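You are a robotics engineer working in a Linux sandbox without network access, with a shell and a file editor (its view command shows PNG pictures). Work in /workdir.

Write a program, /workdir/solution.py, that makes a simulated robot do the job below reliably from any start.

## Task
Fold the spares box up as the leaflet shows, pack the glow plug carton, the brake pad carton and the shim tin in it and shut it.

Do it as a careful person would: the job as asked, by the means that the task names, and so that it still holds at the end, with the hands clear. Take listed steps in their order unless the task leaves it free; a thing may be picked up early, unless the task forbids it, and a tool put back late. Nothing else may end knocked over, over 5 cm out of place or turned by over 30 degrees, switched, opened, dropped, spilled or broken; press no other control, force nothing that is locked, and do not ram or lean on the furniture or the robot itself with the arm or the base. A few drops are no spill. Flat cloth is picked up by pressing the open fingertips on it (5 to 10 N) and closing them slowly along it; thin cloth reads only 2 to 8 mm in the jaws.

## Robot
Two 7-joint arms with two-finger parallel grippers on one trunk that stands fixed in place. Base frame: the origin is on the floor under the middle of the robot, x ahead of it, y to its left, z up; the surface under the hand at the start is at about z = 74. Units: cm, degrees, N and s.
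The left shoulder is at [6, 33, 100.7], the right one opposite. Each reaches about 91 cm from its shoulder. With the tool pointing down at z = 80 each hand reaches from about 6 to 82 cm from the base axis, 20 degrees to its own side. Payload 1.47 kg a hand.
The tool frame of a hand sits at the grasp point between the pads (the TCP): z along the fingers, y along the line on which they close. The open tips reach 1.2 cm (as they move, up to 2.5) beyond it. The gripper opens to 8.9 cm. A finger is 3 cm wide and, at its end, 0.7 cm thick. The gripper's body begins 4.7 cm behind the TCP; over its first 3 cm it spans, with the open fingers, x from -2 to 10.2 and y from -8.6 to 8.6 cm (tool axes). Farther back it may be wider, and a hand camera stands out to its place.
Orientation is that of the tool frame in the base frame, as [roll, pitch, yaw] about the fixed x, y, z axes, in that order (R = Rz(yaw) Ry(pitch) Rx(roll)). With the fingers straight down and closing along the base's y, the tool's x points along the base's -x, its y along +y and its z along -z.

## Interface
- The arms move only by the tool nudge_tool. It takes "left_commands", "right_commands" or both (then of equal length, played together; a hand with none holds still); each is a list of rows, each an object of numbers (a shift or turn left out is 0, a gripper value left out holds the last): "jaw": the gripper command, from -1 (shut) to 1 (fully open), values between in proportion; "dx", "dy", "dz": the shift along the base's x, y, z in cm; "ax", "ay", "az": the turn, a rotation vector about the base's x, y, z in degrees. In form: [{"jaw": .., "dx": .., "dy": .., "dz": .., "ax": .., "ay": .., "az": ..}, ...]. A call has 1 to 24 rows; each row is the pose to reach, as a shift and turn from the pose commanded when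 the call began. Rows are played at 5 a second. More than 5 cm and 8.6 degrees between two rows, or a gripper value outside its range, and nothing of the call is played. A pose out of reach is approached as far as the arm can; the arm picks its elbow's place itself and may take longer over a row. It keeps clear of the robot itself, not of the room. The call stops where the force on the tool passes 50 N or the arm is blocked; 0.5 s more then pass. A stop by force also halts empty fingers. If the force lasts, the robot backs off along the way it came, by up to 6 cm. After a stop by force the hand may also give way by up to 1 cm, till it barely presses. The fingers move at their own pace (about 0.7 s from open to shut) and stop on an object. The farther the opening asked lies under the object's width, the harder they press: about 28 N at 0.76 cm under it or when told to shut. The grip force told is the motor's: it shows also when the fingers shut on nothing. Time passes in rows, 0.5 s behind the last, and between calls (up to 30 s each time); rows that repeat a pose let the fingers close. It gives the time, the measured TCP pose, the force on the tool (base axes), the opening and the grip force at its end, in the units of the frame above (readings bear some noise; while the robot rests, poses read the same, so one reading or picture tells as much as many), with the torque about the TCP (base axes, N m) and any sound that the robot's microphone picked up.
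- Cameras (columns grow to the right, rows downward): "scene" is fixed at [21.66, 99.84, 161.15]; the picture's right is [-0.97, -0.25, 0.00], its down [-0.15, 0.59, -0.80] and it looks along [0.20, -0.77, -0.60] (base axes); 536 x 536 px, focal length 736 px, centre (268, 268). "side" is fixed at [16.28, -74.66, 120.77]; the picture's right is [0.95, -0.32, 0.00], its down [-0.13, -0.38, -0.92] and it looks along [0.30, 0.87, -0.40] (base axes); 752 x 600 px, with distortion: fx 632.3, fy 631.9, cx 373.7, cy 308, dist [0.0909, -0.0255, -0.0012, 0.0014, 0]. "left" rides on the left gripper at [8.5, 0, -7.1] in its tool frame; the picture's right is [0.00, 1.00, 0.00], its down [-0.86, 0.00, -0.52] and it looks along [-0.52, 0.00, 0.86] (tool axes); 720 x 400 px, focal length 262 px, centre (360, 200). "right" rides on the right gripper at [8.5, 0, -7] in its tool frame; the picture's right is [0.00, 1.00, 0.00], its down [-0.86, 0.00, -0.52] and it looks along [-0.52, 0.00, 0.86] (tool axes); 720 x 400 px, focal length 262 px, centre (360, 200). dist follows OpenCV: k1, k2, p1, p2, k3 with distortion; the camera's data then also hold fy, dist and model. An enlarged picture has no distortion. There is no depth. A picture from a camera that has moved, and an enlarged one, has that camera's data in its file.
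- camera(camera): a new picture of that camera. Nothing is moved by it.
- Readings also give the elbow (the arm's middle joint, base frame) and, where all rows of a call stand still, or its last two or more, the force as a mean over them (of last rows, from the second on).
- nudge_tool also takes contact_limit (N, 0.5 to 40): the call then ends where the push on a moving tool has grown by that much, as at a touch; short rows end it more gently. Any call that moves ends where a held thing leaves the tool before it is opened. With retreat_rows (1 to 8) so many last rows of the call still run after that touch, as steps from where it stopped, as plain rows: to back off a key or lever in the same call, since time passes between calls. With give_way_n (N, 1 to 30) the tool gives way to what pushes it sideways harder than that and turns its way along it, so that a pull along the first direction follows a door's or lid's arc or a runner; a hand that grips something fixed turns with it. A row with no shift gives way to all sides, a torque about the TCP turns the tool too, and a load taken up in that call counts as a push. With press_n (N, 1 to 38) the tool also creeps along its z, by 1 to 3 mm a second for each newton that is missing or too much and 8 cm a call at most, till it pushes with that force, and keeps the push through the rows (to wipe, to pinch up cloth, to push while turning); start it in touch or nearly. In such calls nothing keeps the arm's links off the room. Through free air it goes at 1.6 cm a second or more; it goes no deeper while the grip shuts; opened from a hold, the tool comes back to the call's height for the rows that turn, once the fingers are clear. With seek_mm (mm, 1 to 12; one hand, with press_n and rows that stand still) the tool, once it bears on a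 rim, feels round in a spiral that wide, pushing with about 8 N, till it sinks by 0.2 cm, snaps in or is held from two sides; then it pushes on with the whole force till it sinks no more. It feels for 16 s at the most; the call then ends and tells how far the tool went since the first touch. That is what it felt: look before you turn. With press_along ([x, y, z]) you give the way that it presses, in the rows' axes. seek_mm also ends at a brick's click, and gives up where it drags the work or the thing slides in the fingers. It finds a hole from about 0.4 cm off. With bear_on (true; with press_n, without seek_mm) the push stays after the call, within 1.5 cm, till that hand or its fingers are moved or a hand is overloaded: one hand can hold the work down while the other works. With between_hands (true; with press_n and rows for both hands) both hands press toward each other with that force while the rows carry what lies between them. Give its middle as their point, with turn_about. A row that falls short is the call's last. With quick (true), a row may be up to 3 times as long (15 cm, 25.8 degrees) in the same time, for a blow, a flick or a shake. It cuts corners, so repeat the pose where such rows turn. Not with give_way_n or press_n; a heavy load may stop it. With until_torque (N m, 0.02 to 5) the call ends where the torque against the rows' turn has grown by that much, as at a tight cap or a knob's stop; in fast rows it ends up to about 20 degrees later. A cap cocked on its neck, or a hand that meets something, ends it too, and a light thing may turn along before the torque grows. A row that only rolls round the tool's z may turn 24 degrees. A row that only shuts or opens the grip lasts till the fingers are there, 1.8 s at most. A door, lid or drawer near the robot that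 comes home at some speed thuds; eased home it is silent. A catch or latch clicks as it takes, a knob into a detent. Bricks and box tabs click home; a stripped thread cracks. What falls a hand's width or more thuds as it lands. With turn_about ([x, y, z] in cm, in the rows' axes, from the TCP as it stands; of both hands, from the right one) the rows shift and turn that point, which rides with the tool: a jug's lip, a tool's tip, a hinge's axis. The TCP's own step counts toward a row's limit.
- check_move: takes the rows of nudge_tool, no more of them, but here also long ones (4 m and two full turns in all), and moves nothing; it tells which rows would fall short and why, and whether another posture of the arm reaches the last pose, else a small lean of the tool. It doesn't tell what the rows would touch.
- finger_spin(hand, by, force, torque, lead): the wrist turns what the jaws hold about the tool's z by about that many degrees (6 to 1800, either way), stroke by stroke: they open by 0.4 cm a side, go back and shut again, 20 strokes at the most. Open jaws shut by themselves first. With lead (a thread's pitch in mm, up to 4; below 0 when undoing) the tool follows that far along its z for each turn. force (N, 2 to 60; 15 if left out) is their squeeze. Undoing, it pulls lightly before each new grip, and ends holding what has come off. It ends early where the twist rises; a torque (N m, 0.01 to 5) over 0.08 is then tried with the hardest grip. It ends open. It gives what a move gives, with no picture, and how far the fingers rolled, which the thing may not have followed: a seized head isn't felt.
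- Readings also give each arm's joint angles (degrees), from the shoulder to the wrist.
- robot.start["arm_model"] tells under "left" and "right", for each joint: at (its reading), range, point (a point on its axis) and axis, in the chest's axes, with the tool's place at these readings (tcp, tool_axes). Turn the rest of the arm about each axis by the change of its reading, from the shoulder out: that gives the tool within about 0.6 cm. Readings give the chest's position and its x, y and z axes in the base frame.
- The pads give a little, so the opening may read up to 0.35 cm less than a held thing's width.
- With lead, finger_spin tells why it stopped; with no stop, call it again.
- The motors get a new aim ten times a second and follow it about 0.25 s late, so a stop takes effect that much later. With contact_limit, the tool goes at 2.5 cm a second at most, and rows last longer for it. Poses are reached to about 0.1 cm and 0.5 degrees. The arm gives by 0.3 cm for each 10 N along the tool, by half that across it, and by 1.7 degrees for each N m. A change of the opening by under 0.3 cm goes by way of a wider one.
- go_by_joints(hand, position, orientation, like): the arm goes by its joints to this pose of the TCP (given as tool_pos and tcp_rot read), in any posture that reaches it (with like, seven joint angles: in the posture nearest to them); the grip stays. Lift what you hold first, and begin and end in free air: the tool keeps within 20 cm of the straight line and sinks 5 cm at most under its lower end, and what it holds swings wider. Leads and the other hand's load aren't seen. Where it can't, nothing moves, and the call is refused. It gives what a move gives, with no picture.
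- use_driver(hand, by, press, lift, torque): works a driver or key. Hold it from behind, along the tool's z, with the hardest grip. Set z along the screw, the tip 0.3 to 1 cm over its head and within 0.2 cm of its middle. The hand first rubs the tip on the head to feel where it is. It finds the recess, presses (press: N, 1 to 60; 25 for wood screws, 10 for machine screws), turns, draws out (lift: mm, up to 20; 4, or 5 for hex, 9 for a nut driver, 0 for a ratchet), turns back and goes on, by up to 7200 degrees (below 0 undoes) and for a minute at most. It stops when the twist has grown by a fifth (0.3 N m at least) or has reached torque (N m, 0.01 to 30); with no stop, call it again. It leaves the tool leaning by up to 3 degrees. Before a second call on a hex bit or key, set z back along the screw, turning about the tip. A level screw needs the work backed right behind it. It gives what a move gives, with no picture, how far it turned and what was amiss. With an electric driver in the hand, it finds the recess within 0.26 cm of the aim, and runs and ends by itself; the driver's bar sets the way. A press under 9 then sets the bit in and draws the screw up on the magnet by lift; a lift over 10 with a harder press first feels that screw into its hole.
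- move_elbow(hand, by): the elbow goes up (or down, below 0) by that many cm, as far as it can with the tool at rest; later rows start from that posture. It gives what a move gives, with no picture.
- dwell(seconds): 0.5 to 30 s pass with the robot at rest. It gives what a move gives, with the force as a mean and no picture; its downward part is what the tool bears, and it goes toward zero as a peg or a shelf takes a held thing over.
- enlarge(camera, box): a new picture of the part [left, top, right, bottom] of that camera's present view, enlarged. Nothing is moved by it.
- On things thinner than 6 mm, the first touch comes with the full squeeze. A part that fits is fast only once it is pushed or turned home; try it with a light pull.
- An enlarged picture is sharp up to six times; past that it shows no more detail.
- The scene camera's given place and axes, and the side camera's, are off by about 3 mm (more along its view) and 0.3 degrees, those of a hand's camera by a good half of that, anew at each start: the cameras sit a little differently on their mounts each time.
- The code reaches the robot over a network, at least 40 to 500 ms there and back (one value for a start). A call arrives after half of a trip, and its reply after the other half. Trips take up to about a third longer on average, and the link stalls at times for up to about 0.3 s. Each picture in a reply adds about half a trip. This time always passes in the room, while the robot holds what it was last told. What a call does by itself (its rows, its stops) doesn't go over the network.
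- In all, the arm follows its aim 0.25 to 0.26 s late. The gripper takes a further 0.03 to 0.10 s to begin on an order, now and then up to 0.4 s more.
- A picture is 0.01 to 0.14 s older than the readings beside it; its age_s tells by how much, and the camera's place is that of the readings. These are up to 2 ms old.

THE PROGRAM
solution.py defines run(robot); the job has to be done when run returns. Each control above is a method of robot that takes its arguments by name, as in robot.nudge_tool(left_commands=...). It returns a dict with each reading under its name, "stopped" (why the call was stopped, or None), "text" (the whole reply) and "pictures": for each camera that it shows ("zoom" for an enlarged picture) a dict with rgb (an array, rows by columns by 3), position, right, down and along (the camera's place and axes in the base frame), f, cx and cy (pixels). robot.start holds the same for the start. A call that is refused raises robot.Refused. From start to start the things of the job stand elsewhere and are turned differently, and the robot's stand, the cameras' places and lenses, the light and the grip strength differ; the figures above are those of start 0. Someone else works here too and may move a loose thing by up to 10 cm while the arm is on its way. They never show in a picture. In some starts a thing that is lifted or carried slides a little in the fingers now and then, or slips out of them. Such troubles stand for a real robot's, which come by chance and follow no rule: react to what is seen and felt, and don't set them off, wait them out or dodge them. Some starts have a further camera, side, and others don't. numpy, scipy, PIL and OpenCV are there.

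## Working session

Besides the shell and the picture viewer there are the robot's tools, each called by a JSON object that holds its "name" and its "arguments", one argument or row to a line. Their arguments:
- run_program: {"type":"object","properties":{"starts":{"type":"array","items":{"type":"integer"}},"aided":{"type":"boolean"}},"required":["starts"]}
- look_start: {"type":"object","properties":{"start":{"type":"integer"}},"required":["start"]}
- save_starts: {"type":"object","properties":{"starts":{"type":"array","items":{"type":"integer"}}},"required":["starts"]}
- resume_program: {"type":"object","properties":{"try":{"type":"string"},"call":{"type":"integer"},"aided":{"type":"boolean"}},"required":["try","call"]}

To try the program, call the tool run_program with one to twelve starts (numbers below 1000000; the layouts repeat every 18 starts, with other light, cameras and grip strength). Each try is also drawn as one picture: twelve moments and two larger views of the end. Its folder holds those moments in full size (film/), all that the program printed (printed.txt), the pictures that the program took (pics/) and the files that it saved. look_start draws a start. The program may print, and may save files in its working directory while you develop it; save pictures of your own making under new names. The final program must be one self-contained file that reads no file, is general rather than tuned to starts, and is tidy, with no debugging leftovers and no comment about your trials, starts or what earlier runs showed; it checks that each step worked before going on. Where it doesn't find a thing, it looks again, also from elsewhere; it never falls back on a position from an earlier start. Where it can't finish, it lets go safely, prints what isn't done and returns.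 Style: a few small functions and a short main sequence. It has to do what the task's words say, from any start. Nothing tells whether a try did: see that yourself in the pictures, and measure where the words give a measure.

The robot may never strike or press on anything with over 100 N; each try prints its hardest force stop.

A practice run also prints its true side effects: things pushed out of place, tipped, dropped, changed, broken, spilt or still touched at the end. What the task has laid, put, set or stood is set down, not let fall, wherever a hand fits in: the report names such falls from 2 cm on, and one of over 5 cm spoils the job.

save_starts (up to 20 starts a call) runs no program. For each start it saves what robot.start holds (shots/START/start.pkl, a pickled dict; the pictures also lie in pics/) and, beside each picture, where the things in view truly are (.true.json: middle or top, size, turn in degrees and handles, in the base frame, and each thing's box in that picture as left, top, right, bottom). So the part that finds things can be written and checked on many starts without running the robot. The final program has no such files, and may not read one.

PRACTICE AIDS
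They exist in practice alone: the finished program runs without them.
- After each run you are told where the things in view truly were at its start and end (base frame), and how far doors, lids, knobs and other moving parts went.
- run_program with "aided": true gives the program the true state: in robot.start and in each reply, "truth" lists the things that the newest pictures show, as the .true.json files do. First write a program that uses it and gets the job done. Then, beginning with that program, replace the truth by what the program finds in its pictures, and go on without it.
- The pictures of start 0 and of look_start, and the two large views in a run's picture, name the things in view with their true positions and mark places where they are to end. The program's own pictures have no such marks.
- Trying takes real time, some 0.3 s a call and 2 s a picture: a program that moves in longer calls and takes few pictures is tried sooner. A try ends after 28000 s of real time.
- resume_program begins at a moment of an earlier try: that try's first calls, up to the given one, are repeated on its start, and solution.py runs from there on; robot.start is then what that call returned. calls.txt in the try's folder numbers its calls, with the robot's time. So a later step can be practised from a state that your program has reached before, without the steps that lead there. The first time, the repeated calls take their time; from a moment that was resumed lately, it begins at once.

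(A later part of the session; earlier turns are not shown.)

```bash
cd /workdir && cat src/6_lid.py src/8_main.py
```

```text
# ---------------------------------------------------------------- the back wall and the lid

LID_FOLDS = every({"back": range(0, 91, 15), "lid": range(0, 91, 10)})
TAB_FOLDS = [every({tab: range(0, 91, 15)}) for tab in ("left wing", "right wing", "flap")]


def lid_axes(back, lid):
    """The middle of the lid's crease, the way along the lid, and the way out of its inner face."""
    e = back + lid
    return np.array([7.15 + 4.3 * cos(back), 0, 0.15 + 4.3 * sin(back)]), np.array([cos(e), 0, sin(e)]), np.array([-sin(e), 0, cos(e)])


def pinch_front_wall(arms, h, pose):
    if arms.move(h, pose, contact_limit=8, step=0.5) or not 0.7 < arms.jaw(h, 0) < 1.3:
        raise Failed("the front wall is not in the jaws")


def raise_back(arms, box):
    """Lift the tray by its front wall, put a finger under the lid, set the tray down and fold the back wall up."""
    h = min(HANDS, key=lambda k: stretch(k, box.at((16, SIDE[k] * 9, 4), 0, (0, SIDE[k] * 50))))
    s, grip = SIDE[h], OTHER[h]
    if box.state["back"] > 30:
        return

    def pinch(w, gap):
        return box.at((-6.8, -s * 3.3, w), -s * 90, (0, -s * 31), gap)

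    def under(v, w=3.6):
        return box.at((16, s * v, w), s * 90, (0, s * 50))

    def behind(back, lid, along, v, yaw, lean):
        crease, a, n = lid_axes(back, lid)
        return box.at(crease + a * along - n * 1.45 + (0, s * v, 0), s * yaw, (lean[0], s * lean[1]))

    for _ in range(3):
        arms.travel({grip: pinch(8, 3), h: under(18, 8)}, over=11)
        if box.look() < 0.8:
            break
    pinch_front_wall(arms, grip, pinch(2, 3))
    if arms.move(grip, pinch(8.5, 0), step=1.5, carrying=True):
        raise Failed("the tray slipped from the jaws")
    arms.move(h, under(16), under(9.3), step=2)
    arms.move(grip, pinch(2, 0), step=1)
    way = [behind(35, 0, 6, 9.3, 90, (0, 50)), behind(60, 0, 6, 9.3, 90, (0, 50)), behind(86, 0, 6.5, 9.3, 135, (5, 48)),
           behind(90, 20, 7.5, 7, 180, (10, 45)), behind(90, 42, 8, 5.5, 180, (15, 42))]
    arms.move(h, *way, step=0.8)
    arms.wait(6)
    arms.move(h, *way[3:1:-1], behind(45, 12, 6, 9.3, 90, (0, 50)), behind(35, 12, 6, 16, 90, (0, 50)), step=1.5)
    arms.move(h, box.at((6, s * 24, 16), s * 90, (0, s * 31)))
    arms.jaw(grip, 3)
    arms.move(grip, pinch(8, 3))
    box.state.update(back=44, lid=25)
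    box.survey(LID_FOLDS)
    if box.state["back"] < 30:
        raise Failed("the back wall is not up")


def handy_place(box):
    """A place on the blank's own strip of table where both hands get round the box best."""
    def cost(state):
        def away(h, u, v):
            return np.linalg.norm((spin(UP * state["turn"]) @ (u, v, 0))[:2] + (state["x"] - 6, state["y"] - 33 * SIDE[h]))

        far, near = max(away(h, 27, 34 * SIDE[h]) for h in HANDS), min(away(h, -22, 0) for h in HANDS)
        moved = np.hypot(state["x"] - box.state["x"], state["y"] - box.state["y"])
        return max(far - 65, 0) + max(20 - near, 0) + 0.4 * moved + 0.01 * abs(state["turn"] - box.state["turn"])

    return min(({**box.state, **dict(zip("xy", box.point((u, 0, 0)))), "turn": turn}
                for u in range(-7, 5) for turn in range(-20, 21, 2)), key=cost)


def bring_round(arms, box):
    """Slide the box by its front wall to where both hands can work on the lid."""
    here, there, h = box.state, handy_place(box), box.front_hand()
    if np.hypot(there["x"] - here["x"], there["y"] - here["y"]) < 2.5 and abs(there["turn"] - here["turn"]) < 7:
        return
    arms.travel({h: box.at((-6.8, 0, 7), SIDE[h] * 90, gap=3), OTHER[h]: park(box, OTHER[h])}, over=22)
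    pinch_front_wall(arms, h, box.at((-6.8, 0, 2.5), SIDE[h] * 90, gap=3))
    way = []
    for share in np.linspace(0, 1, 7):
        box.state = {**here, **{k: here[k] + share * (there[k] - here[k]) for k in PLACE}}
        way.append(box.at((-6.8, 0, 2.5), SIDE[h] * 90))
    arms.move(h, *way, step=1)
    arms.jaw(h, 3)
    arms.lift_off(h, 5)
    box.survey(LID_FOLDS)


def crease_wings(arms, box):
    """Pinch both wings and bend each in. They spring half way back, and will later press on the side walls."""
    crease, a, n = lid_axes(box.state["back"], box.state["lid"])

    def at(h, angle, gap, off=0):
        side = np.array([0, SIDE[h], 0])
        out = side * cos(angle) + n * sin(angle)
        rise = a * cos(35) + out * sin(35)
        return box.aimed(crease + side * 7.2 + a * 8 + out * 2.2 + rise * off, rise, -out, gap, SIDE[h] * (90 + angle))

    arms.travel({h: at(h, box.state[h + " wing"], 5, 7) for h in HANDS}, over=22)
    arms.play({h: [at(h, box.state[h + " wing"], 5), at(h, box.state[h + " wing"], 5)] for h in HANDS}, step=2)
    arms.play({h: [at(h, box.state[h + " wing"], 0)] for h in HANDS})
    if all(0.12 < arms.width(h) < 0.7 for h in HANDS):
        for h in HANDS:
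            arms.move(h, *[at(h, t, 0) for t in (*np.linspace(box.state[h + " wing"], 100, 14), 100, 100, *np.linspace(100, 55, 7))])
            box.state[h + " wing"] = 55
    for off in (0, 7):
        arms.play({h: [at(h, box.state[h + " wing"], 2, off)] for h in HANDS})


def lower_lid(arms, box):
    """Take the lid's edges in the open jaws from both sides, squeeze the wings and lead them in between the side walls."""
    def both(*stages, **options):
        def at(h, back, lid, v, along, tilt=35, off=0):
            crease, a, n = lid_axes(back, lid)
            side, camera, top = np.array([0, SIDE[h], 0]), np.array([cos(tilt), 0, -sin(tilt)]), np.array([sin(tilt), 0, cos(tilt)])
            upper = crease + a * along - n * (0.15 + 1.55 * abs(camera @ n) + off) + side * (v - 2.12)
            return box.aimed(upper - 1.06 * (top - side), top + side, camera, 3, SIDE[h] * 180)

        arms.play({h: [at(h, *stage) for stage in stages] for h in HANDS}, **options)

    rest = box.state["back"], box.state["lid"]
    tilt = np.clip(90 - sum(rest), 10, 30)
    arms.travel({h: box.at((12, SIDE[h] * 17, 14), SIDE[h] * 180, (0, SIDE[h] * 40), 3) for h in HANDS}, over=18)
    both((*rest, 15, 11, tilt, 2), (*rest, 8.6, 11, tilt, 2))
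    both(*[stage for stage in ((62, 28, 8.6, 10.5, 25), (78, 32, 8.6, 9.7)) if sum(stage[:2]) > sum(rest)], (86, 36, 8.5, 9), step=0.7)
    box.state = fit([box.view(h) for h in HANDS], {**box.state, "back": 87, "lid": 32},
                    {"x": 1, "y": 1, "turn": 2, "back": 2, "lid": 3}, (1.5, 0.8, 0.3))
    both((86, 36, 8.5, 9), (86, 36, 6.8, 9), (91, 45, 6.8, 9), (91, 55, 6.8, 9), *[(91, 64, 6.8, 9)] * 2, (91, 64, 8, 9), step=0.5)
    both((91, 64, 11, 9, 35, 4), step=1)
    box.state.update({"back": 90, "lid": 61, "left wing": 88, "right wing": 88})


def flap_point(slope, flap, r):
    """The point of the flap's outer face `r` from its crease, with the lid `slope` degrees ajar."""
    b = flap - slope
    return np.array([7.15 - 13.35 * cos(slope) - r * cos(b) - 0.15 * sin(b), 0, 4.45 + 13.35 * sin(slope) - r * sin(b) + 0.15 * cos(b)])


def tuck_flap(arms, box, h):
    """With the other hand behind the box, crease the flap, then lead it in behind the front wall with the lid."""
    s, backer = SIDE[h], OTHER[h]
    slope = 180 - box.state["back"] - box.state["lid"]

    def behind(u, w):
        return box.at((u, -s * 0.6, w), -s * 90, (0, -s * 20))

    def on_edge(slope, flap, lean, push):
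        return box.at(flap_point(slope, flap, 3.55) + (push, 0, 0), s * 90, (lean, 0), off=(0.65, 0, 0.9))

    def round_corner(slope, flap, r, gap, off=0):
        return box.at(flap_point(slope, flap, r), s * 90, (-40, 0), gap, (-gap / 2, 0, -off))

    def on_lid(slope, lean, up=0):
        return box.at((7.15 - 11.1 * cos(slope), 0, 4.58 + 11.1 * sin(slope) + up), s * 90, (-lean, 0), 2.7, (1.35, 0, 0))

    arms.travel({backer: behind(10.5, 9), h: on_edge(slope, 0, 15, -3)}, over=19)
    arms.move(backer, behind(10, 2.2), behind(8.65, 2.2), step=1.5)
    if box.state["flap"] < 35:
        arms.move(h, on_edge(slope, 0, 15, -1), on_edge(slope, 0, 15, 0), step=0.5)
        arms.move(h, *[on_edge(slope - sunk, flap, lean, 0.4) for sunk, flap, lean in
                       ((1, 12, 15), (2, 25, 15), (2, 45, 10), (2, 70, 0), (2, 90, -5))], step=0.3)
        arms.move(h, shifted(arms.pose[h], box.way((-3, 0, 0.5))), shifted(arms.pose[h], box.way((-6, 0, 3))), step=1)
        box.look(HANDS, every({"lid": range(50, 71, 5), "flap": range(0, 91, 15)}))
        slope = 180 - box.state["back"] - box.state["lid"]
    arms.move(h, round_corner(slope, 40, 2.3, 4.7, 2.5))
    arms.move(h, *[round_corner(slope, flap, 2.3, 4.7) for flap in (40, 60, 80, 100)], step=0.5)
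    arms.move(h, *[round_corner(slope - 2, 100, 2.3, gap) for gap in (4, 3.3, 2.7, 2.7)], step=0.5)
    arms.move(h, round_corner(22, 110, 2.2, 2.7), round_corner(17, 110, 2.1, 2.7), round_corner(11.5, 110, 2.1, 2.7),
              on_lid(11, 38), on_lid(8.5, 28), on_lid(5.5, 18), on_lid(3.5, 11), step=0.3)
    arms.play({h: [on_lid(3.5, 11, 5)] * 2, backer: [behind(10, 2.2), behind(10, 9)]})
    box.state.update(back=89, lid=87, flap=90)


def press_lid(arms, box, h):
    """Press the lid flush, with a fingertip that also covers the front wall. Gives the height at which it stopped."""
    s = SIDE[h]
    arms.travel({h: box.at((-5.6, 0, 7), s * 180), OTHER[h]: box.lookout(OTHER[h], 4, 14, 30)}, over=11)
    arms.move(h, box.at((-5.6, 0, 4), s * 180), contact_limit=12, step=0.3)
    height = arms.tip_height(h)
    arms.lift_off(h)
    return height


def shut(arms, box):
    """Do what the lid, its wings and its flap still need, till it is seen to stay shut."""
    pressed = False
    for _ in range(9):
        slope, wing = 180 - box.state["back"] - box.state["lid"], min(box.state[h + " wing"] for h in HANDS)
        if slope > 45 and wing < 35:
            crease_wings(arms, box)
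        elif slope > 45:
            lower_lid(arms, box)
        elif wing < 70 or slope < 12 and box.state["flap"] < 50:
            raise Failed("a wing or the flap is outside")
        elif slope > 12:
            tuck_flap(arms, box, box.front_hand())
        elif not pressed:
            pressed = press_lid(arms, box, box.front_hand()) < 5
        else:
            return
        box.survey(LID_FOLDS, *TAB_FOLDS)
    raise Failed("the lid does not stay shut")


# ---------------------------------------------------------------- the job
# Each step comes with the creases to look at anew if it has to be taken up again.

STEPS = (
    ("find the blank", find_blank, None),
    ("fold the tray", fold_tray, (FRONT_FOLDS, *SIDE_FOLDS.values(), FRONT_FOLDS)),
    ("raise the back wall", raise_back, (LID_FOLDS,)),
    ("pack the spares", pack, (LID_FOLDS,)),
    ("bring the box round", bring_round, (LID_FOLDS,)),
    ("shut the lid", shut, (LID_FOLDS, *TAB_FOLDS)),
)


def attempt(arms, box, step, folds):
    """Take a step; after a mishap let go, look at the box and go on from what is seen. True if the step is done."""
    for again in range(4):
        try:
            if again:
                box.holder = None
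                arms.let_go()
                if folds:
                    arms.rest()
                    box.survey(*folds)
            step(arms, box)
            return True
        except (Failed, arms.robot.Refused) as mishap:
            print("Mishap:", mishap)
    return False


def stand_back(arms, box):
    arms.let_go()
    arms.travel({h: park(box, h) for h in HANDS}, over=24)


def run(robot):
    arms = Arms(robot)
    box = Box(arms)
    undone = list(itertools.dropwhile(lambda step: attempt(arms, box, *step[1:]), STEPS))
    attempt(arms, box, stand_back, None)
    print("Not done: " + ", ".join(name for name, _, _ in undone) if undone else "The box is packed and shut.")
```

```bash
cd /workdir && cat src/7_pack.py dev.py
```

```text
# ---------------------------------------------------------------- the spares
# A spare's place is (x, y, turn of its long side).

SPARES = {"glow plug carton": (5.2, 3.2), "brake pad carton": (5.6, 3.6), "shim tin": (4.1, 4.1)}
HUES = {"glow plug carton": (0, 22, 0.12), "brake pad carton": (-150, 28, 0.09), "shim tin": (137, 28, 0.2)}
SLOTS = {"glow plug carton": ((-1.5, -4), (-2.4, -3.3)), "brake pad carton": ((-1.3, 4), (-2.3, 3.3)), "shim tin": ((3.2, 0),)}
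HEIGHT = 1.8
OVER_WALL = 5.25


def painted(view, name):
    """The pixels that have this spare's colour."""
    hue, spread, least = HUES[name]
    colour = view.hue - view.grey
    strength = colour @ np.array([cos(hue), sin(hue)], np.float32)
    return ((strength > least) & (strength > cos(spread) * np.linalg.norm(colour, axis=2)) & (view.rgb.max(2) > 35)).astype(np.uint8)


def footprint(name, place):
    """Points round the foot of a spare."""
    if name == "shim tin":
        outline = [(cos(a), sin(a), 0) for a in range(0, 360, 20)]
    else:
        outline = [(x, y, 0) for x in (-1, -0.5, 0, 0.5, 1) for y in (-1, 0, 1) if 1 in (abs(x), abs(y))]
    return np.multiply(outline, (*SPARES[name], 0)) / 2 @ spin(UP * place[2]).T + (place[0], place[1], TABLE)


def room_at(points, spares):
    """How near these points come to these spares, seen from above; below zero if they lie over one."""
    room = 99
    for name, place in spares.items():
        off = abs((np.atleast_2d(points)[:, :2] - place[:2]) @ spin(UP * place[2])[:2, :2])
        corner = SPARES[name][0] / 2 if name == "shim tin" else 0
        off += corner - np.divide(SPARES[name], 2)
        room = min(room, (np.linalg.norm(np.maximum(off, 0), axis=1) + np.minimum(off.max(1), 0)).min() - corner)
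    return room


def patches(view, name):
    """The rough places of the patches that have this spare's colour and size."""
    mask = cv2.morphologyEx(painted(view, name), cv2.MORPH_OPEN, np.ones((2, 2)))
    size = int(1.3 * view.f / (view.eye[2] - TABLE))
    for contour in cv2.findContours(cv2.morphologyEx(mask, cv2.MORPH_CLOSE, np.ones((size, size))), cv2.RETR_EXTERNAL,
                                    cv2.CHAIN_APPROX_NONE)[0]:
        flat = view.on_level(contour[:, 0], TABLE + 1.3)[:, :2].astype(np.float32)
        middle, sides, turn = cv2.minAreaRect(flat)
        if 4.5 < cv2.contourArea(cv2.convexHull(flat)) < 45 and 1.5 < min(sides) and max(sides) < 9.5:
            yield np.array([*middle, turn if sides[0] > sides[1] else turn + 90])


def fit_spare(view, name, place):
    """Fit the spare's shape to what differs from the ground around it. Also gives the share of it that is in sight."""
    def shape(place, grow=0):
        foot = footprint(name, place)
        foot += grow * unit(foot - foot.mean(0))
        hull = cv2.convexHull(view.project(np.r_[foot, foot + HEIGHT * UP]).astype(np.float32))
        mask = cv2.fillConvexPoly(np.zeros(view.tint.shape, np.uint8), np.round(hull * 16).astype(np.int32), 1, cv2.LINE_8, 4)
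        return mask > 0, cv2.contourArea(hull)

    def climb(place):
        for size in (0.6, 0.3, 0.15, 0.07):
            steps = np.r_[np.zeros((1, 3)), np.diag([size, size, 20 * size]), -np.diag([size, size, 20 * size])]
            for _ in range(3):
                place = max(place + steps, key=cover)
        return place

    def cover(place):
        return score[shape(place)[0]].sum()

    ring = shape(place, 2.5)[0] & ~shape(place, 1)[0] & (view.clear > 0)
    ground = np.median(view.hue[ring], axis=0) if ring.any() else view.grey
    score = np.clip(np.linalg.norm(view.hue - ground, axis=2) / 0.06 - 2, -1, 0.5) * view.clear * (view.lit > 0)
    for other in SPARES:
        score[painted(view, other) > 0] = 1 if other == name else -1
    place = max((climb(place + (0, 0, turn)) for turn in ((0,) if name == "shim tin" else (0, 60, 120))), key=cover)
    mask, area = shape(place)
    return place, (score[mask] > 0).sum() / area


def spot_spare(views, name, near, within):
    """The spare's place, from the view that shows it best; None if none shows it within that distance of `near`."""
    seen = [(np.hypot(*(place - near)[:2]), place, view) for view in views for place in patches(view, name)]
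    nearest_off = min((off for off, _, _ in seen), default=99)
    fits = [(*fit_spare(view, name, place), view) for off, place, view in seen if off < min(within, nearest_off + 4)]
    best = max(fits, key=lambda f: min(f[1], 0.85) - np.linalg.norm(f[2].eye - (*f[0][:2], TABLE)) / 200, default=(None, 0))
    return best[0] if best[1] > 0.3 else None


def track_spares(box):
    """Note where the box's last pictures show the spares."""
    for name in SPARES:
        place = spot_spare(box.views, name, box.point((0, 0, 0)), 42)
        if place is not None:
            box.spares[name] = place


def search_spare(arms, box, name):
    """Look for a spare with the scene camera, and from above the table all round the box."""
    for u, v in itertools.product((0, -14, 14), (-20, 20)):
        h = "left" if v > 0 else "right"
        arms.travel({h: box.lookout(h, u, abs(v), 36, 180 if u > 0 else 90), OTHER[h]: park(box, OTHER[h])}, over=24)
        place = spot_spare([box.view(h), box.view("scene")], name, box.point((0, 0, 0)), 42)
        if place is not None:
            box.spares[name] = place
            return
    raise Failed(f"the {name} was not found")


# ---------------------------------------------------------------- packing

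def packed(box, place):
    u, v, _ = box.local(np.array([*place[:2], TABLE]))
    return abs(u) < 5.5 and abs(v) < 6.3


def park(box, h):
    y = SIDE[h] * max(40, SIDE[h] * box.state["y"] + 28)
    return np.array([35, y, TABLE + 28, 135 * SIDE[h], 0, 0, OPEN])


def grasp_pose(place, height, yaw, gap, lean):
    """The hand `height` above where its shut fingers just clear the table at this place, leaning about their line of closing."""
    tilt = spin(UP * yaw) @ (0, lean, 0)
    tip = np.array([*place[:2], TABLE + height + 1.55 * abs(sin(lean))])
    return np.array([*(tip + spin(tilt) @ UP * 2.65), yaw, *tilt[:2], gap])


def crowding(box, h, poses):
    """A cost for how near these hand poses come to the box, the other spares and the end of the arm's reach."""
    card = np.pad(card_points(box.state), ((0, 0), (0, 1)))
    hand = np.concatenate([balls(pose) for pose in poses])
    low = hand[hand[:, 2] - hand[:, 3] < TABLE + HEIGHT + 0.6]
    room = min(room_between(hand, card), room_at(low, box.spares) - 0.7 if len(low) else 9)
    return 9 * max(0.8 - room, 0) + 3 * max(max(stretch(h, pose) for pose in poses) - 67, 0)


def plan_grasp(box, h, name, place):
    """The way to take a spare with most room and least lean: across which of its sides, the yaw and the lean."""
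    def cost(plan):
        k, yaw, lean = plan
        poses = [grasp_pose(place, height, yaw, SPARES[name][k] + 2.2, lean) for height in (0, 4, 8, 12)]
        return crowding(box, h, poses) + abs(lean) / 5 + k + abs(yaw - 110 * SIDE[h]) / 100

    turns = [(0, a) for a in range(0, 180, 15)] if name == "shim tin" else [(0, place[2] + 90), (1, place[2])]
    yaws = [(k, nearest(yaw + flip, 150 * SIDE[h])) for k, yaw in turns for flip in (0, 180)]
    return min(((k, yaw, lean) for k, yaw in yaws if 20 < SIDE[h] * yaw < 270 for lean in range(-24, 25, 8)), key=cost)


def plan_carry(box, h, name, k, lean):
    """The poses that take a held spare over the wall to a free place in the tray, and the one that sets it down there."""
    start, width, turn = box.arms.pose[h], SPARES[name][k], box.state["turn"]

    def over(u, v, height, gap=width):
        return grasp_pose(box.point((u, v, 0)), height, turn + 90 * SIDE[h], gap, lean)

    def slot_cost(slot):
        foot = footprint(name, (*box.point((*slot, 0))[:2], turn + 90 * k))
        room = min(room_at(foot, box.spares), *(6.3 - abs(box.local(foot)[:, :2]).max(0)))
        fingers = crowding(box, h, [over(*slot, 1.5, width + 0.9)])
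        return 20 * max(0.3 - room, 0) + fingers / 3 + np.hypot(*np.subtract(slot, SLOTS[name][k]))

    def way_cost(way):
        poses = [pose for a, b in zip(way, way[1:]) for pose in np.linspace(a, b, 7)]
        return crowding(box, h, poses) + np.linalg.norm(np.diff(np.array(way)[:, :3], axis=0), axis=1).sum() / 20

    u, v = min([SLOTS[name][k], *itertools.product(np.arange(-3.5, 4.6), np.arange(-4.5, 4.6))], key=slot_cost)
    lifted = shifted(start, UP * OVER_WALL, width)
    u0, v0, _ = box.local(start[:3])
    ways = [[lifted, over(u, v, OVER_WALL)]]
    for out in (0, 4, 8):
        aside = np.sign(v0) * out
        ways.append([lifted, shifted(lifted, box.way((0, aside, 0))), shifted(lifted, box.way((min(u, u0) - u0, aside, 0))),
                     over(u, v, OVER_WALL)])
    return [shifted(pose, gap=0) for pose in (*min(ways, key=way_cost), over(u, v, -0.4))]


def pack_spare(arms, box, name):
    """Take one spare from the table and set it down in the tray. Its place is unknown till it is seen again."""
    place = box.spares.pop(name)
    h = "left" if box.local(np.array([*place[:2], TABLE]))[1] > 0 else "right"
    arms.travel({OTHER[h]: park(box, OTHER[h])}, over=24)
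    for _ in range(4):
        k, yaw, lean = plan_grasp(box, h, name, place)
        width, before = SPARES[name][k], place
        arms.travel({h: grasp_pose(place, 5.5, yaw, width + 2.2, lean)}, over=24)
        place = spot_spare([box.view(h)], name, before, 14)
        if place is None or packed(box, place):
            return
        if np.hypot(*(place - before)[:2]) < 1.5:
            break
    yaw = yaw if name == "shim tin" else nearest(place[2] + 90 - 90 * k, yaw, 180)
    arms.move(h, grasp_pose(place, 2, yaw, width + 2.2, lean))
    if not arms.move(h, grasp_pose(place, 0, yaw, width + 2.2, lean), contact_limit=6, step=0.5):
        if abs(arms.jaw(h, 0) - width) < 0.5:
            *way, down = plan_carry(box, h, name, k, lean)
            if not arms.move(h, *way, step=2.5, carrying=True) and arms.width(h) > width - 1:
                arms.move(h, down, contact_limit=4, step=0.5, carrying=True)
        arms.jaw(h, min(arms.width(h) + 0.9, OPEN))
    arms.lift_off(h, 8)


def pack(arms, box):
    """Pack one spare after the other, till all three have been seen in the tray."""
    for _ in range(10):
        track_spares(box)
        todo = [name for name in SPARES if name not in box.spares or not packed(box, box.spares[name])]
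        if not todo:
            return
        if todo[0] not in box.spares:
            search_spare(arms, box, todo[0])
        if not packed(box, box.spares[todo[0]]):
            pack_spare(arms, box, todo[0])
        box.survey(LID_FOLDS)
    raise Failed("not all is packed")

# ======== development wrapper ========
import sys, pickle, time, traceback
np.set_printoptions(precision=2, suppress=True, linewidth=200)
SHORT={'left side':'LS','right side':'RS','left front ear':'LF','right front ear':'RF','left back ear':'LB','right back ear':'RB','front wall':'FW','wall top':'WT','inner wall':'IW','back wall':'BW','lid':'LID','left lid wing':'LW','right lid wing':'RW','lid flap':'FL'}
MINE={'left side':'LS','right side':'RS','left front ear':'LF','right front ear':'RF','left back ear':'LB','right back ear':'RB','front':'FW','top':'WT','inner':'IW','back':'BW','lid':'LID','left wing':'LW','right wing':'RW','flap':'FL'}
class DEV: T={}; last={}; box=None; n=0; looks=0; log=open('log.txt','w'); lastbox=None; pics=[]; t=0
def L(*a,show=False):
    print(*a,file=DEV.log,flush=True)
    if show: print(*a)
def where():
    f=sys._getframe(2); names=[]
    while f:
        if f.f_code.co_name not in ('play','move','nudge','jaw','press','lift_off','travel','call','wait','both','_call','_play','<lambda>','<listcomp>','attempt','_look','survey'): names.append(f'{f.f_code.co_name}:{f.f_lineno}')
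        f=f.f_back
    return names[0]
def truth_note(r):
    for t in r.get('truth',[]): DEV.T[t['name']]=t
    now={v:DEV.T['spares box '+k]['now'] for k,v in SHORT.items() if 'spares box '+k in DEV.T}
    ch={k:v for k,v in now.items() if abs(v-DEV.last.get(k,0))>1.4}; DEV.last.update(ch)
    s=' '.join(f'{k}={v:.0f}' for k,v in ch.items())
    b=DEV.T.get('spares box')
    if b:
        k=(b['centre'][0],b['centre'][1],b['yaw']+90,b['tilt'])
        if DEV.lastbox is None or np.abs(np.subtract(k,DEV.lastbox)*[1,1,.15,.15]).max()>0.19: s+=f' box{k}'; DEV.lastbox=k
    return s
class Spy:
    def __init__(s,robot): s.r=robot; s.start=robot.start; s.Refused=robot.Refused; truth_note(robot.start)
    def __getattr__(s,name):
        def f(**k):
            DEV.n+=1; r=getattr(s.r,name)(**k); DEV.t=r.get('time_s',DEV.t)
            if name=='camera':
                for t in r.get('truth',[]): DEV.T[t['name']]=t
            return r
        return f
_play=Arms.play
def play_(s,ways,step=4.0,*a,**k):
    gap=99; far=0
    for row in s.rows(ways,step):
        P={**s.pose,**dict(zip(ways,row))}
        gap=min(gap,room_between(*map(balls,P.values()))); far=max(far,*[stretch(h,P[h]) for h in ways])
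    DEV.warn=(f' GAP{gap:.1f}' if gap<0.5 else '')+(f' FAR{far:.0f}' if far>69 else '')
    return _play(s,ways,step,*a,**k)
Arms.play=play_
_call=Arms.call
def call_(s,name,**k):
    w=where() if False else None
    _call(s,name,**k); r=s.reading; B=DEV.box; out=[]
    f=sys._getframe(1)
    while f.f_code.co_name in ('play','play_','move','nudge','jaw','press','lift_off','travel','wait','both','survey'): f=f.f_back
    for h in HANDS:
        F=B.local(s.force(h)+B.point((0,0,0)))
        if h+'_commands' in k or (np.linalg.norm(F)>2.5 and F[2]<25):
            p,R=s.measured(h); t=B.local(p+R[:,2]*tip_length(s.width(h)))
            out.append(f'{h[0]}({t[0]:.1f},{t[1]:.1f},{t[2]:.1f})'+(f'F({F[0]:.0f},{F[1]:.0f},{F[2]:.0f})' if np.linalg.norm(F)>2 else '')+(f'w{s.width(h):.2f}' if abs(s.width(h)-s.pose[h][6])>0.15 else ''))
        elif F[2]>=25 and (np.linalg.norm(F)>38 or getattr(DEV,'hold',0)): out.append(f'H({F[0]:.0f},{F[1]:.0f},{F[2]:.0f})')
    extra=[l[:150] for l in r['text'].split('\n') if 'heard' in l or 'short by' in l or 'blocked' in l]
    st=r['stopped'] or ''
    for h in HANDS:
        q=r[h+'_joint angles']
        if h+'_commands' in k and (abs(q[0])>140 or q[1]<0): extra.append(f'{h[0]}j({q[0]:.0f},{q[1]:.0f})')
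    if 'short by' in r['text'] or name=='go_by_joints': extra.append(str([np.round(r[h+'_joint angles']).astype(int).tolist() for h in HANDS]))
    L(DEV.n,f'{f.f_code.co_name}',*out,truth_note(r),getattr(DEV,'warn',''),('STOP:'+st[11:75]) if st else '',*extra); DEV.warn=''
Arms.call=call_
_view=Box.view
def view_(s,camera,picture=None):
    picture=picture or s.arms.robot.camera(camera=camera)['pictures'][camera]
    v=_view(s,camera,picture); v.rec=(camera,picture,[x for h in HANDS if h!=camera for x in s.arms.spheres(h)]); DEV.pics.append(v.rec); return v
Box.view=view_
def compare(s,names):
    b=DEV.T.get('spares box'); S=s.state
    now={v:DEV.T['spares box '+k]['now'] for k,v in SHORT.items() if 'spares box '+k in DEV.T}
    e=f"err({S['x']-b['centre'][0]:.2f},{S['y']-b['centre'][1]:.2f},{S['turn']-b['yaw']-90:.1f})" if b else f"at({S['x']:.1f},{S['y']:.1f},{S['turn']:.0f})"
    return e+' '+' '.join(f"{MINE[k]}={S[k]:.0f}"+(f"/{now[MINE[k]]:.0f}" if MINE[k] in now else '') for k in names)
_look=Box.look
def look_(s,cameras=HANDS,*folds):
    before=dict(s.state); DEV.pics=[]; t0=time.process_time(); DEV.looks+=1
    try: return _look(s,cameras,*folds)
    finally:
        pickle.dump(dict(pics=DEV.pics,before=before,after=s.state,folds=folds,fix=s.fix,grey=s.grey,truth=dict(DEV.T)),open(f'look{DEV.looks:02d}.pkl','wb'))
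        L(DEV.n,f'LOOK{DEV.looks}',compare(s,[k for c in folds for k in c[0]]),'agree',[round(float(agreement([v],s.state)),2) for v in s.views],f'{time.process_time()-t0:.1f}s')
Box.look=look_
_init=Box.__init__
def init_(s,arms): _init(s,arms); DEV.box=s
Box.__init__=init_
def spy(name,after):
    g=globals()[name]
    def f(*a,**k):
        r=g(*a,**k); after(r,*a); return r
    globals()[name]=f
def item_err(name,p):
    t=DEV.T.get(name)
    return f"{name[:4]}"+(f" err({p[0]-t['centre'][0]:.2f},{p[1]-t['centre'][1]:.2f},{nearest(p[2]-t['yaw'],0,180):.0f})" if t else f'{p}')
spy('find_blank',lambda r,a,b:L(DEV.n,'BLANK',compare(b,[]),f"z{b.state['z']:.2f}",b.fix['left'],b.fix['right']))
spy('roomier_shift',lambda r,b:L('  shift',r))
spy('track_spares',lambda r,b:L('  spares',*[item_err(n,p) for n,p in b.spares.items()]))
spy('spot_spare',lambda r,V,n,p,w:w<20 and (L('  spot',r is not None and item_err(n,r)),pickle.dump(dict(pics=[v.rec for v in V],fix=DEV.box.fix,grey=DEV.box.grey,name=n,near=p,truth=dict(DEV.T)),open(f'spot{DEV.n:03d}.pkl','wb'))))
spy('plan_grasp',lambda r,*a:L('  plan',r))
def mark(name):
    g=globals()[name]
    def f(*a,**k):
        pickle.dump(dict(state=DEV.box.state,fix=DEV.box.fix,grey=DEV.box.grey,spares=DEV.box.spares,pose=DEV.box.arms.pose,unsure=DEV.box.arms.unsure,holder=DEV.box.holder,locked=DEV.box.locked),open(f'mark{DEV.n:03d}_{name}.pkl','wb'))
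        L(f'== {name} {[x for x in a if isinstance(x,(str,int,float))]} call {DEV.n} t={DEV.t}'); return g(*a,**k)
    globals()[name]=f
for _n in ('hold_down','raise_side','fold_ears','lock_front','raise_back','pack','pack_spare','bring_round','crease_wings','lower_lid','tuck_flap','press_lid'): mark(_n)
STEPS=tuple((n,globals()[f.__name__],x) for n,f,x in STEPS)
_print=print
def print(*a,**k):
    _print(*a,**k)
    if not k and a and str(a[0]).startswith(('Mishap','Not done','The box')): _print(DEV.n,'!!',*a,file=DEV.log,flush=True)
def restore(robot,d,pose=True):
    arms=Arms(robot); box=Box(arms); box.state=d['state']; box.fix={k:np.array(v) for k,v in d['fix'].items()}
    box.grey={k:np.array(v,np.float32) for k,v in d['grey'].items()}; box.spares={k:np.array(v) for k,v in d['spares'].items()}
    if pose: arms.pose={k:np.array(v) for k,v in d['pose'].items()}; arms.unsure=set(d['unsure'])
    else:
        for h in HANDS: arms.pose[h][3]=nearest(arms.pose[h][3],135*SIDE[h]+box.state['turn'])
    box.holder=d['holder']; box.locked=d['locked']; return arms,box
_run=run
def run(robot):
    t0=time.time()
    try: (globals().get('experiment') or _run)(Spy(robot))
    except Exception: L(traceback.format_exc()[-700:],show=True)
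    L(f'END real {time.time()-t0:.0f}s',' '.join(f'{k}={v:.0f}' for k,v in DEV.last.items()),show=True)
```

```bash
cd /workdir; cat brief.sh lg.sh tmp/f.sh mkexp.py; ls runs | tail -20
```

```text
#!/bin/bash
# brief.sh RUNPREFIX : one-screen digest per start
for d in runs/$1*; do echo "#### $d"; grep -E "^==|!!|passed its limit|blocked|short by|Error|END" $d/log.txt | sed -E 's/^== ([a-z_]+) \[(.*)\] call ([0-9]+).*/\1@\3/' | cut -c1-170 | awk '/@[0-9]+$/{printf "%s ",$0; n=1; next}{if(n)print ""; n=0; print}END{print ""}'; done
#!/bin/bash
# lg.sh run from to : compact log lines between call numbers
awk -v a=$2 -v b=$3 '/^[0-9]+ /{n=$1} n>=a&&n<=b' runs/$1/log.txt | sed -E 's/STOP:row ([0-9]+) \([a-z]+ hand\): the (force|held)[^:]*( heard.*)?$/S:\2\3/; s/ +/ /g; s/[lr]j\([-0-9,]*\)//g; s/np.float64//g' | cut -c1-${4:-140}
#!/bin/bash
sed -E 's/STOP:row ([0-9]+) \([a-z]+ hand\): the (force|held)[^:]*( heard.*)?$/S:\2\3/; s/ +/ /g; s/[lr]j\([-0-9,]*\)//g; s/_front//; s/ [LR][SF]=[0-9]+//g' | cut -c1-${1:-110}
#!/usr/bin/env python3
# mkexp.py markfile usepose 'code' : build solution.py with an experiment that restores a mark and runs code
import sys,pickle,numpy as np,subprocess
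d=pickle.load(open(sys.argv[1],'rb'))
def conv(x):
    if isinstance(x,dict): return {k:conv(v) for k,v in x.items()}
    if isinstance(x,(np.ndarray,np.generic)): return x.tolist()
    if isinstance(x,set): return list(x)
    return x
code='\n'.join('    '+l for l in sys.argv[3].split('\n'))
open('/workdir/exp.py','w').write(f"def experiment(robot):\n    arms,box=restore(robot,{conv(d)!r},{sys.argv[2]})\n{code}\n")
subprocess.run(['/workdir/build.sh','dev','exp.py'])
049_start11
049_start13
049_start8
050_start13
051_start13
052_start13
053_start10
053_start12
053_start17
053_start2
053_start3
053_start4
053_start5
053_start6
053_start7
054_start2
055_start2
056_start3
057_start3
058_start3
```

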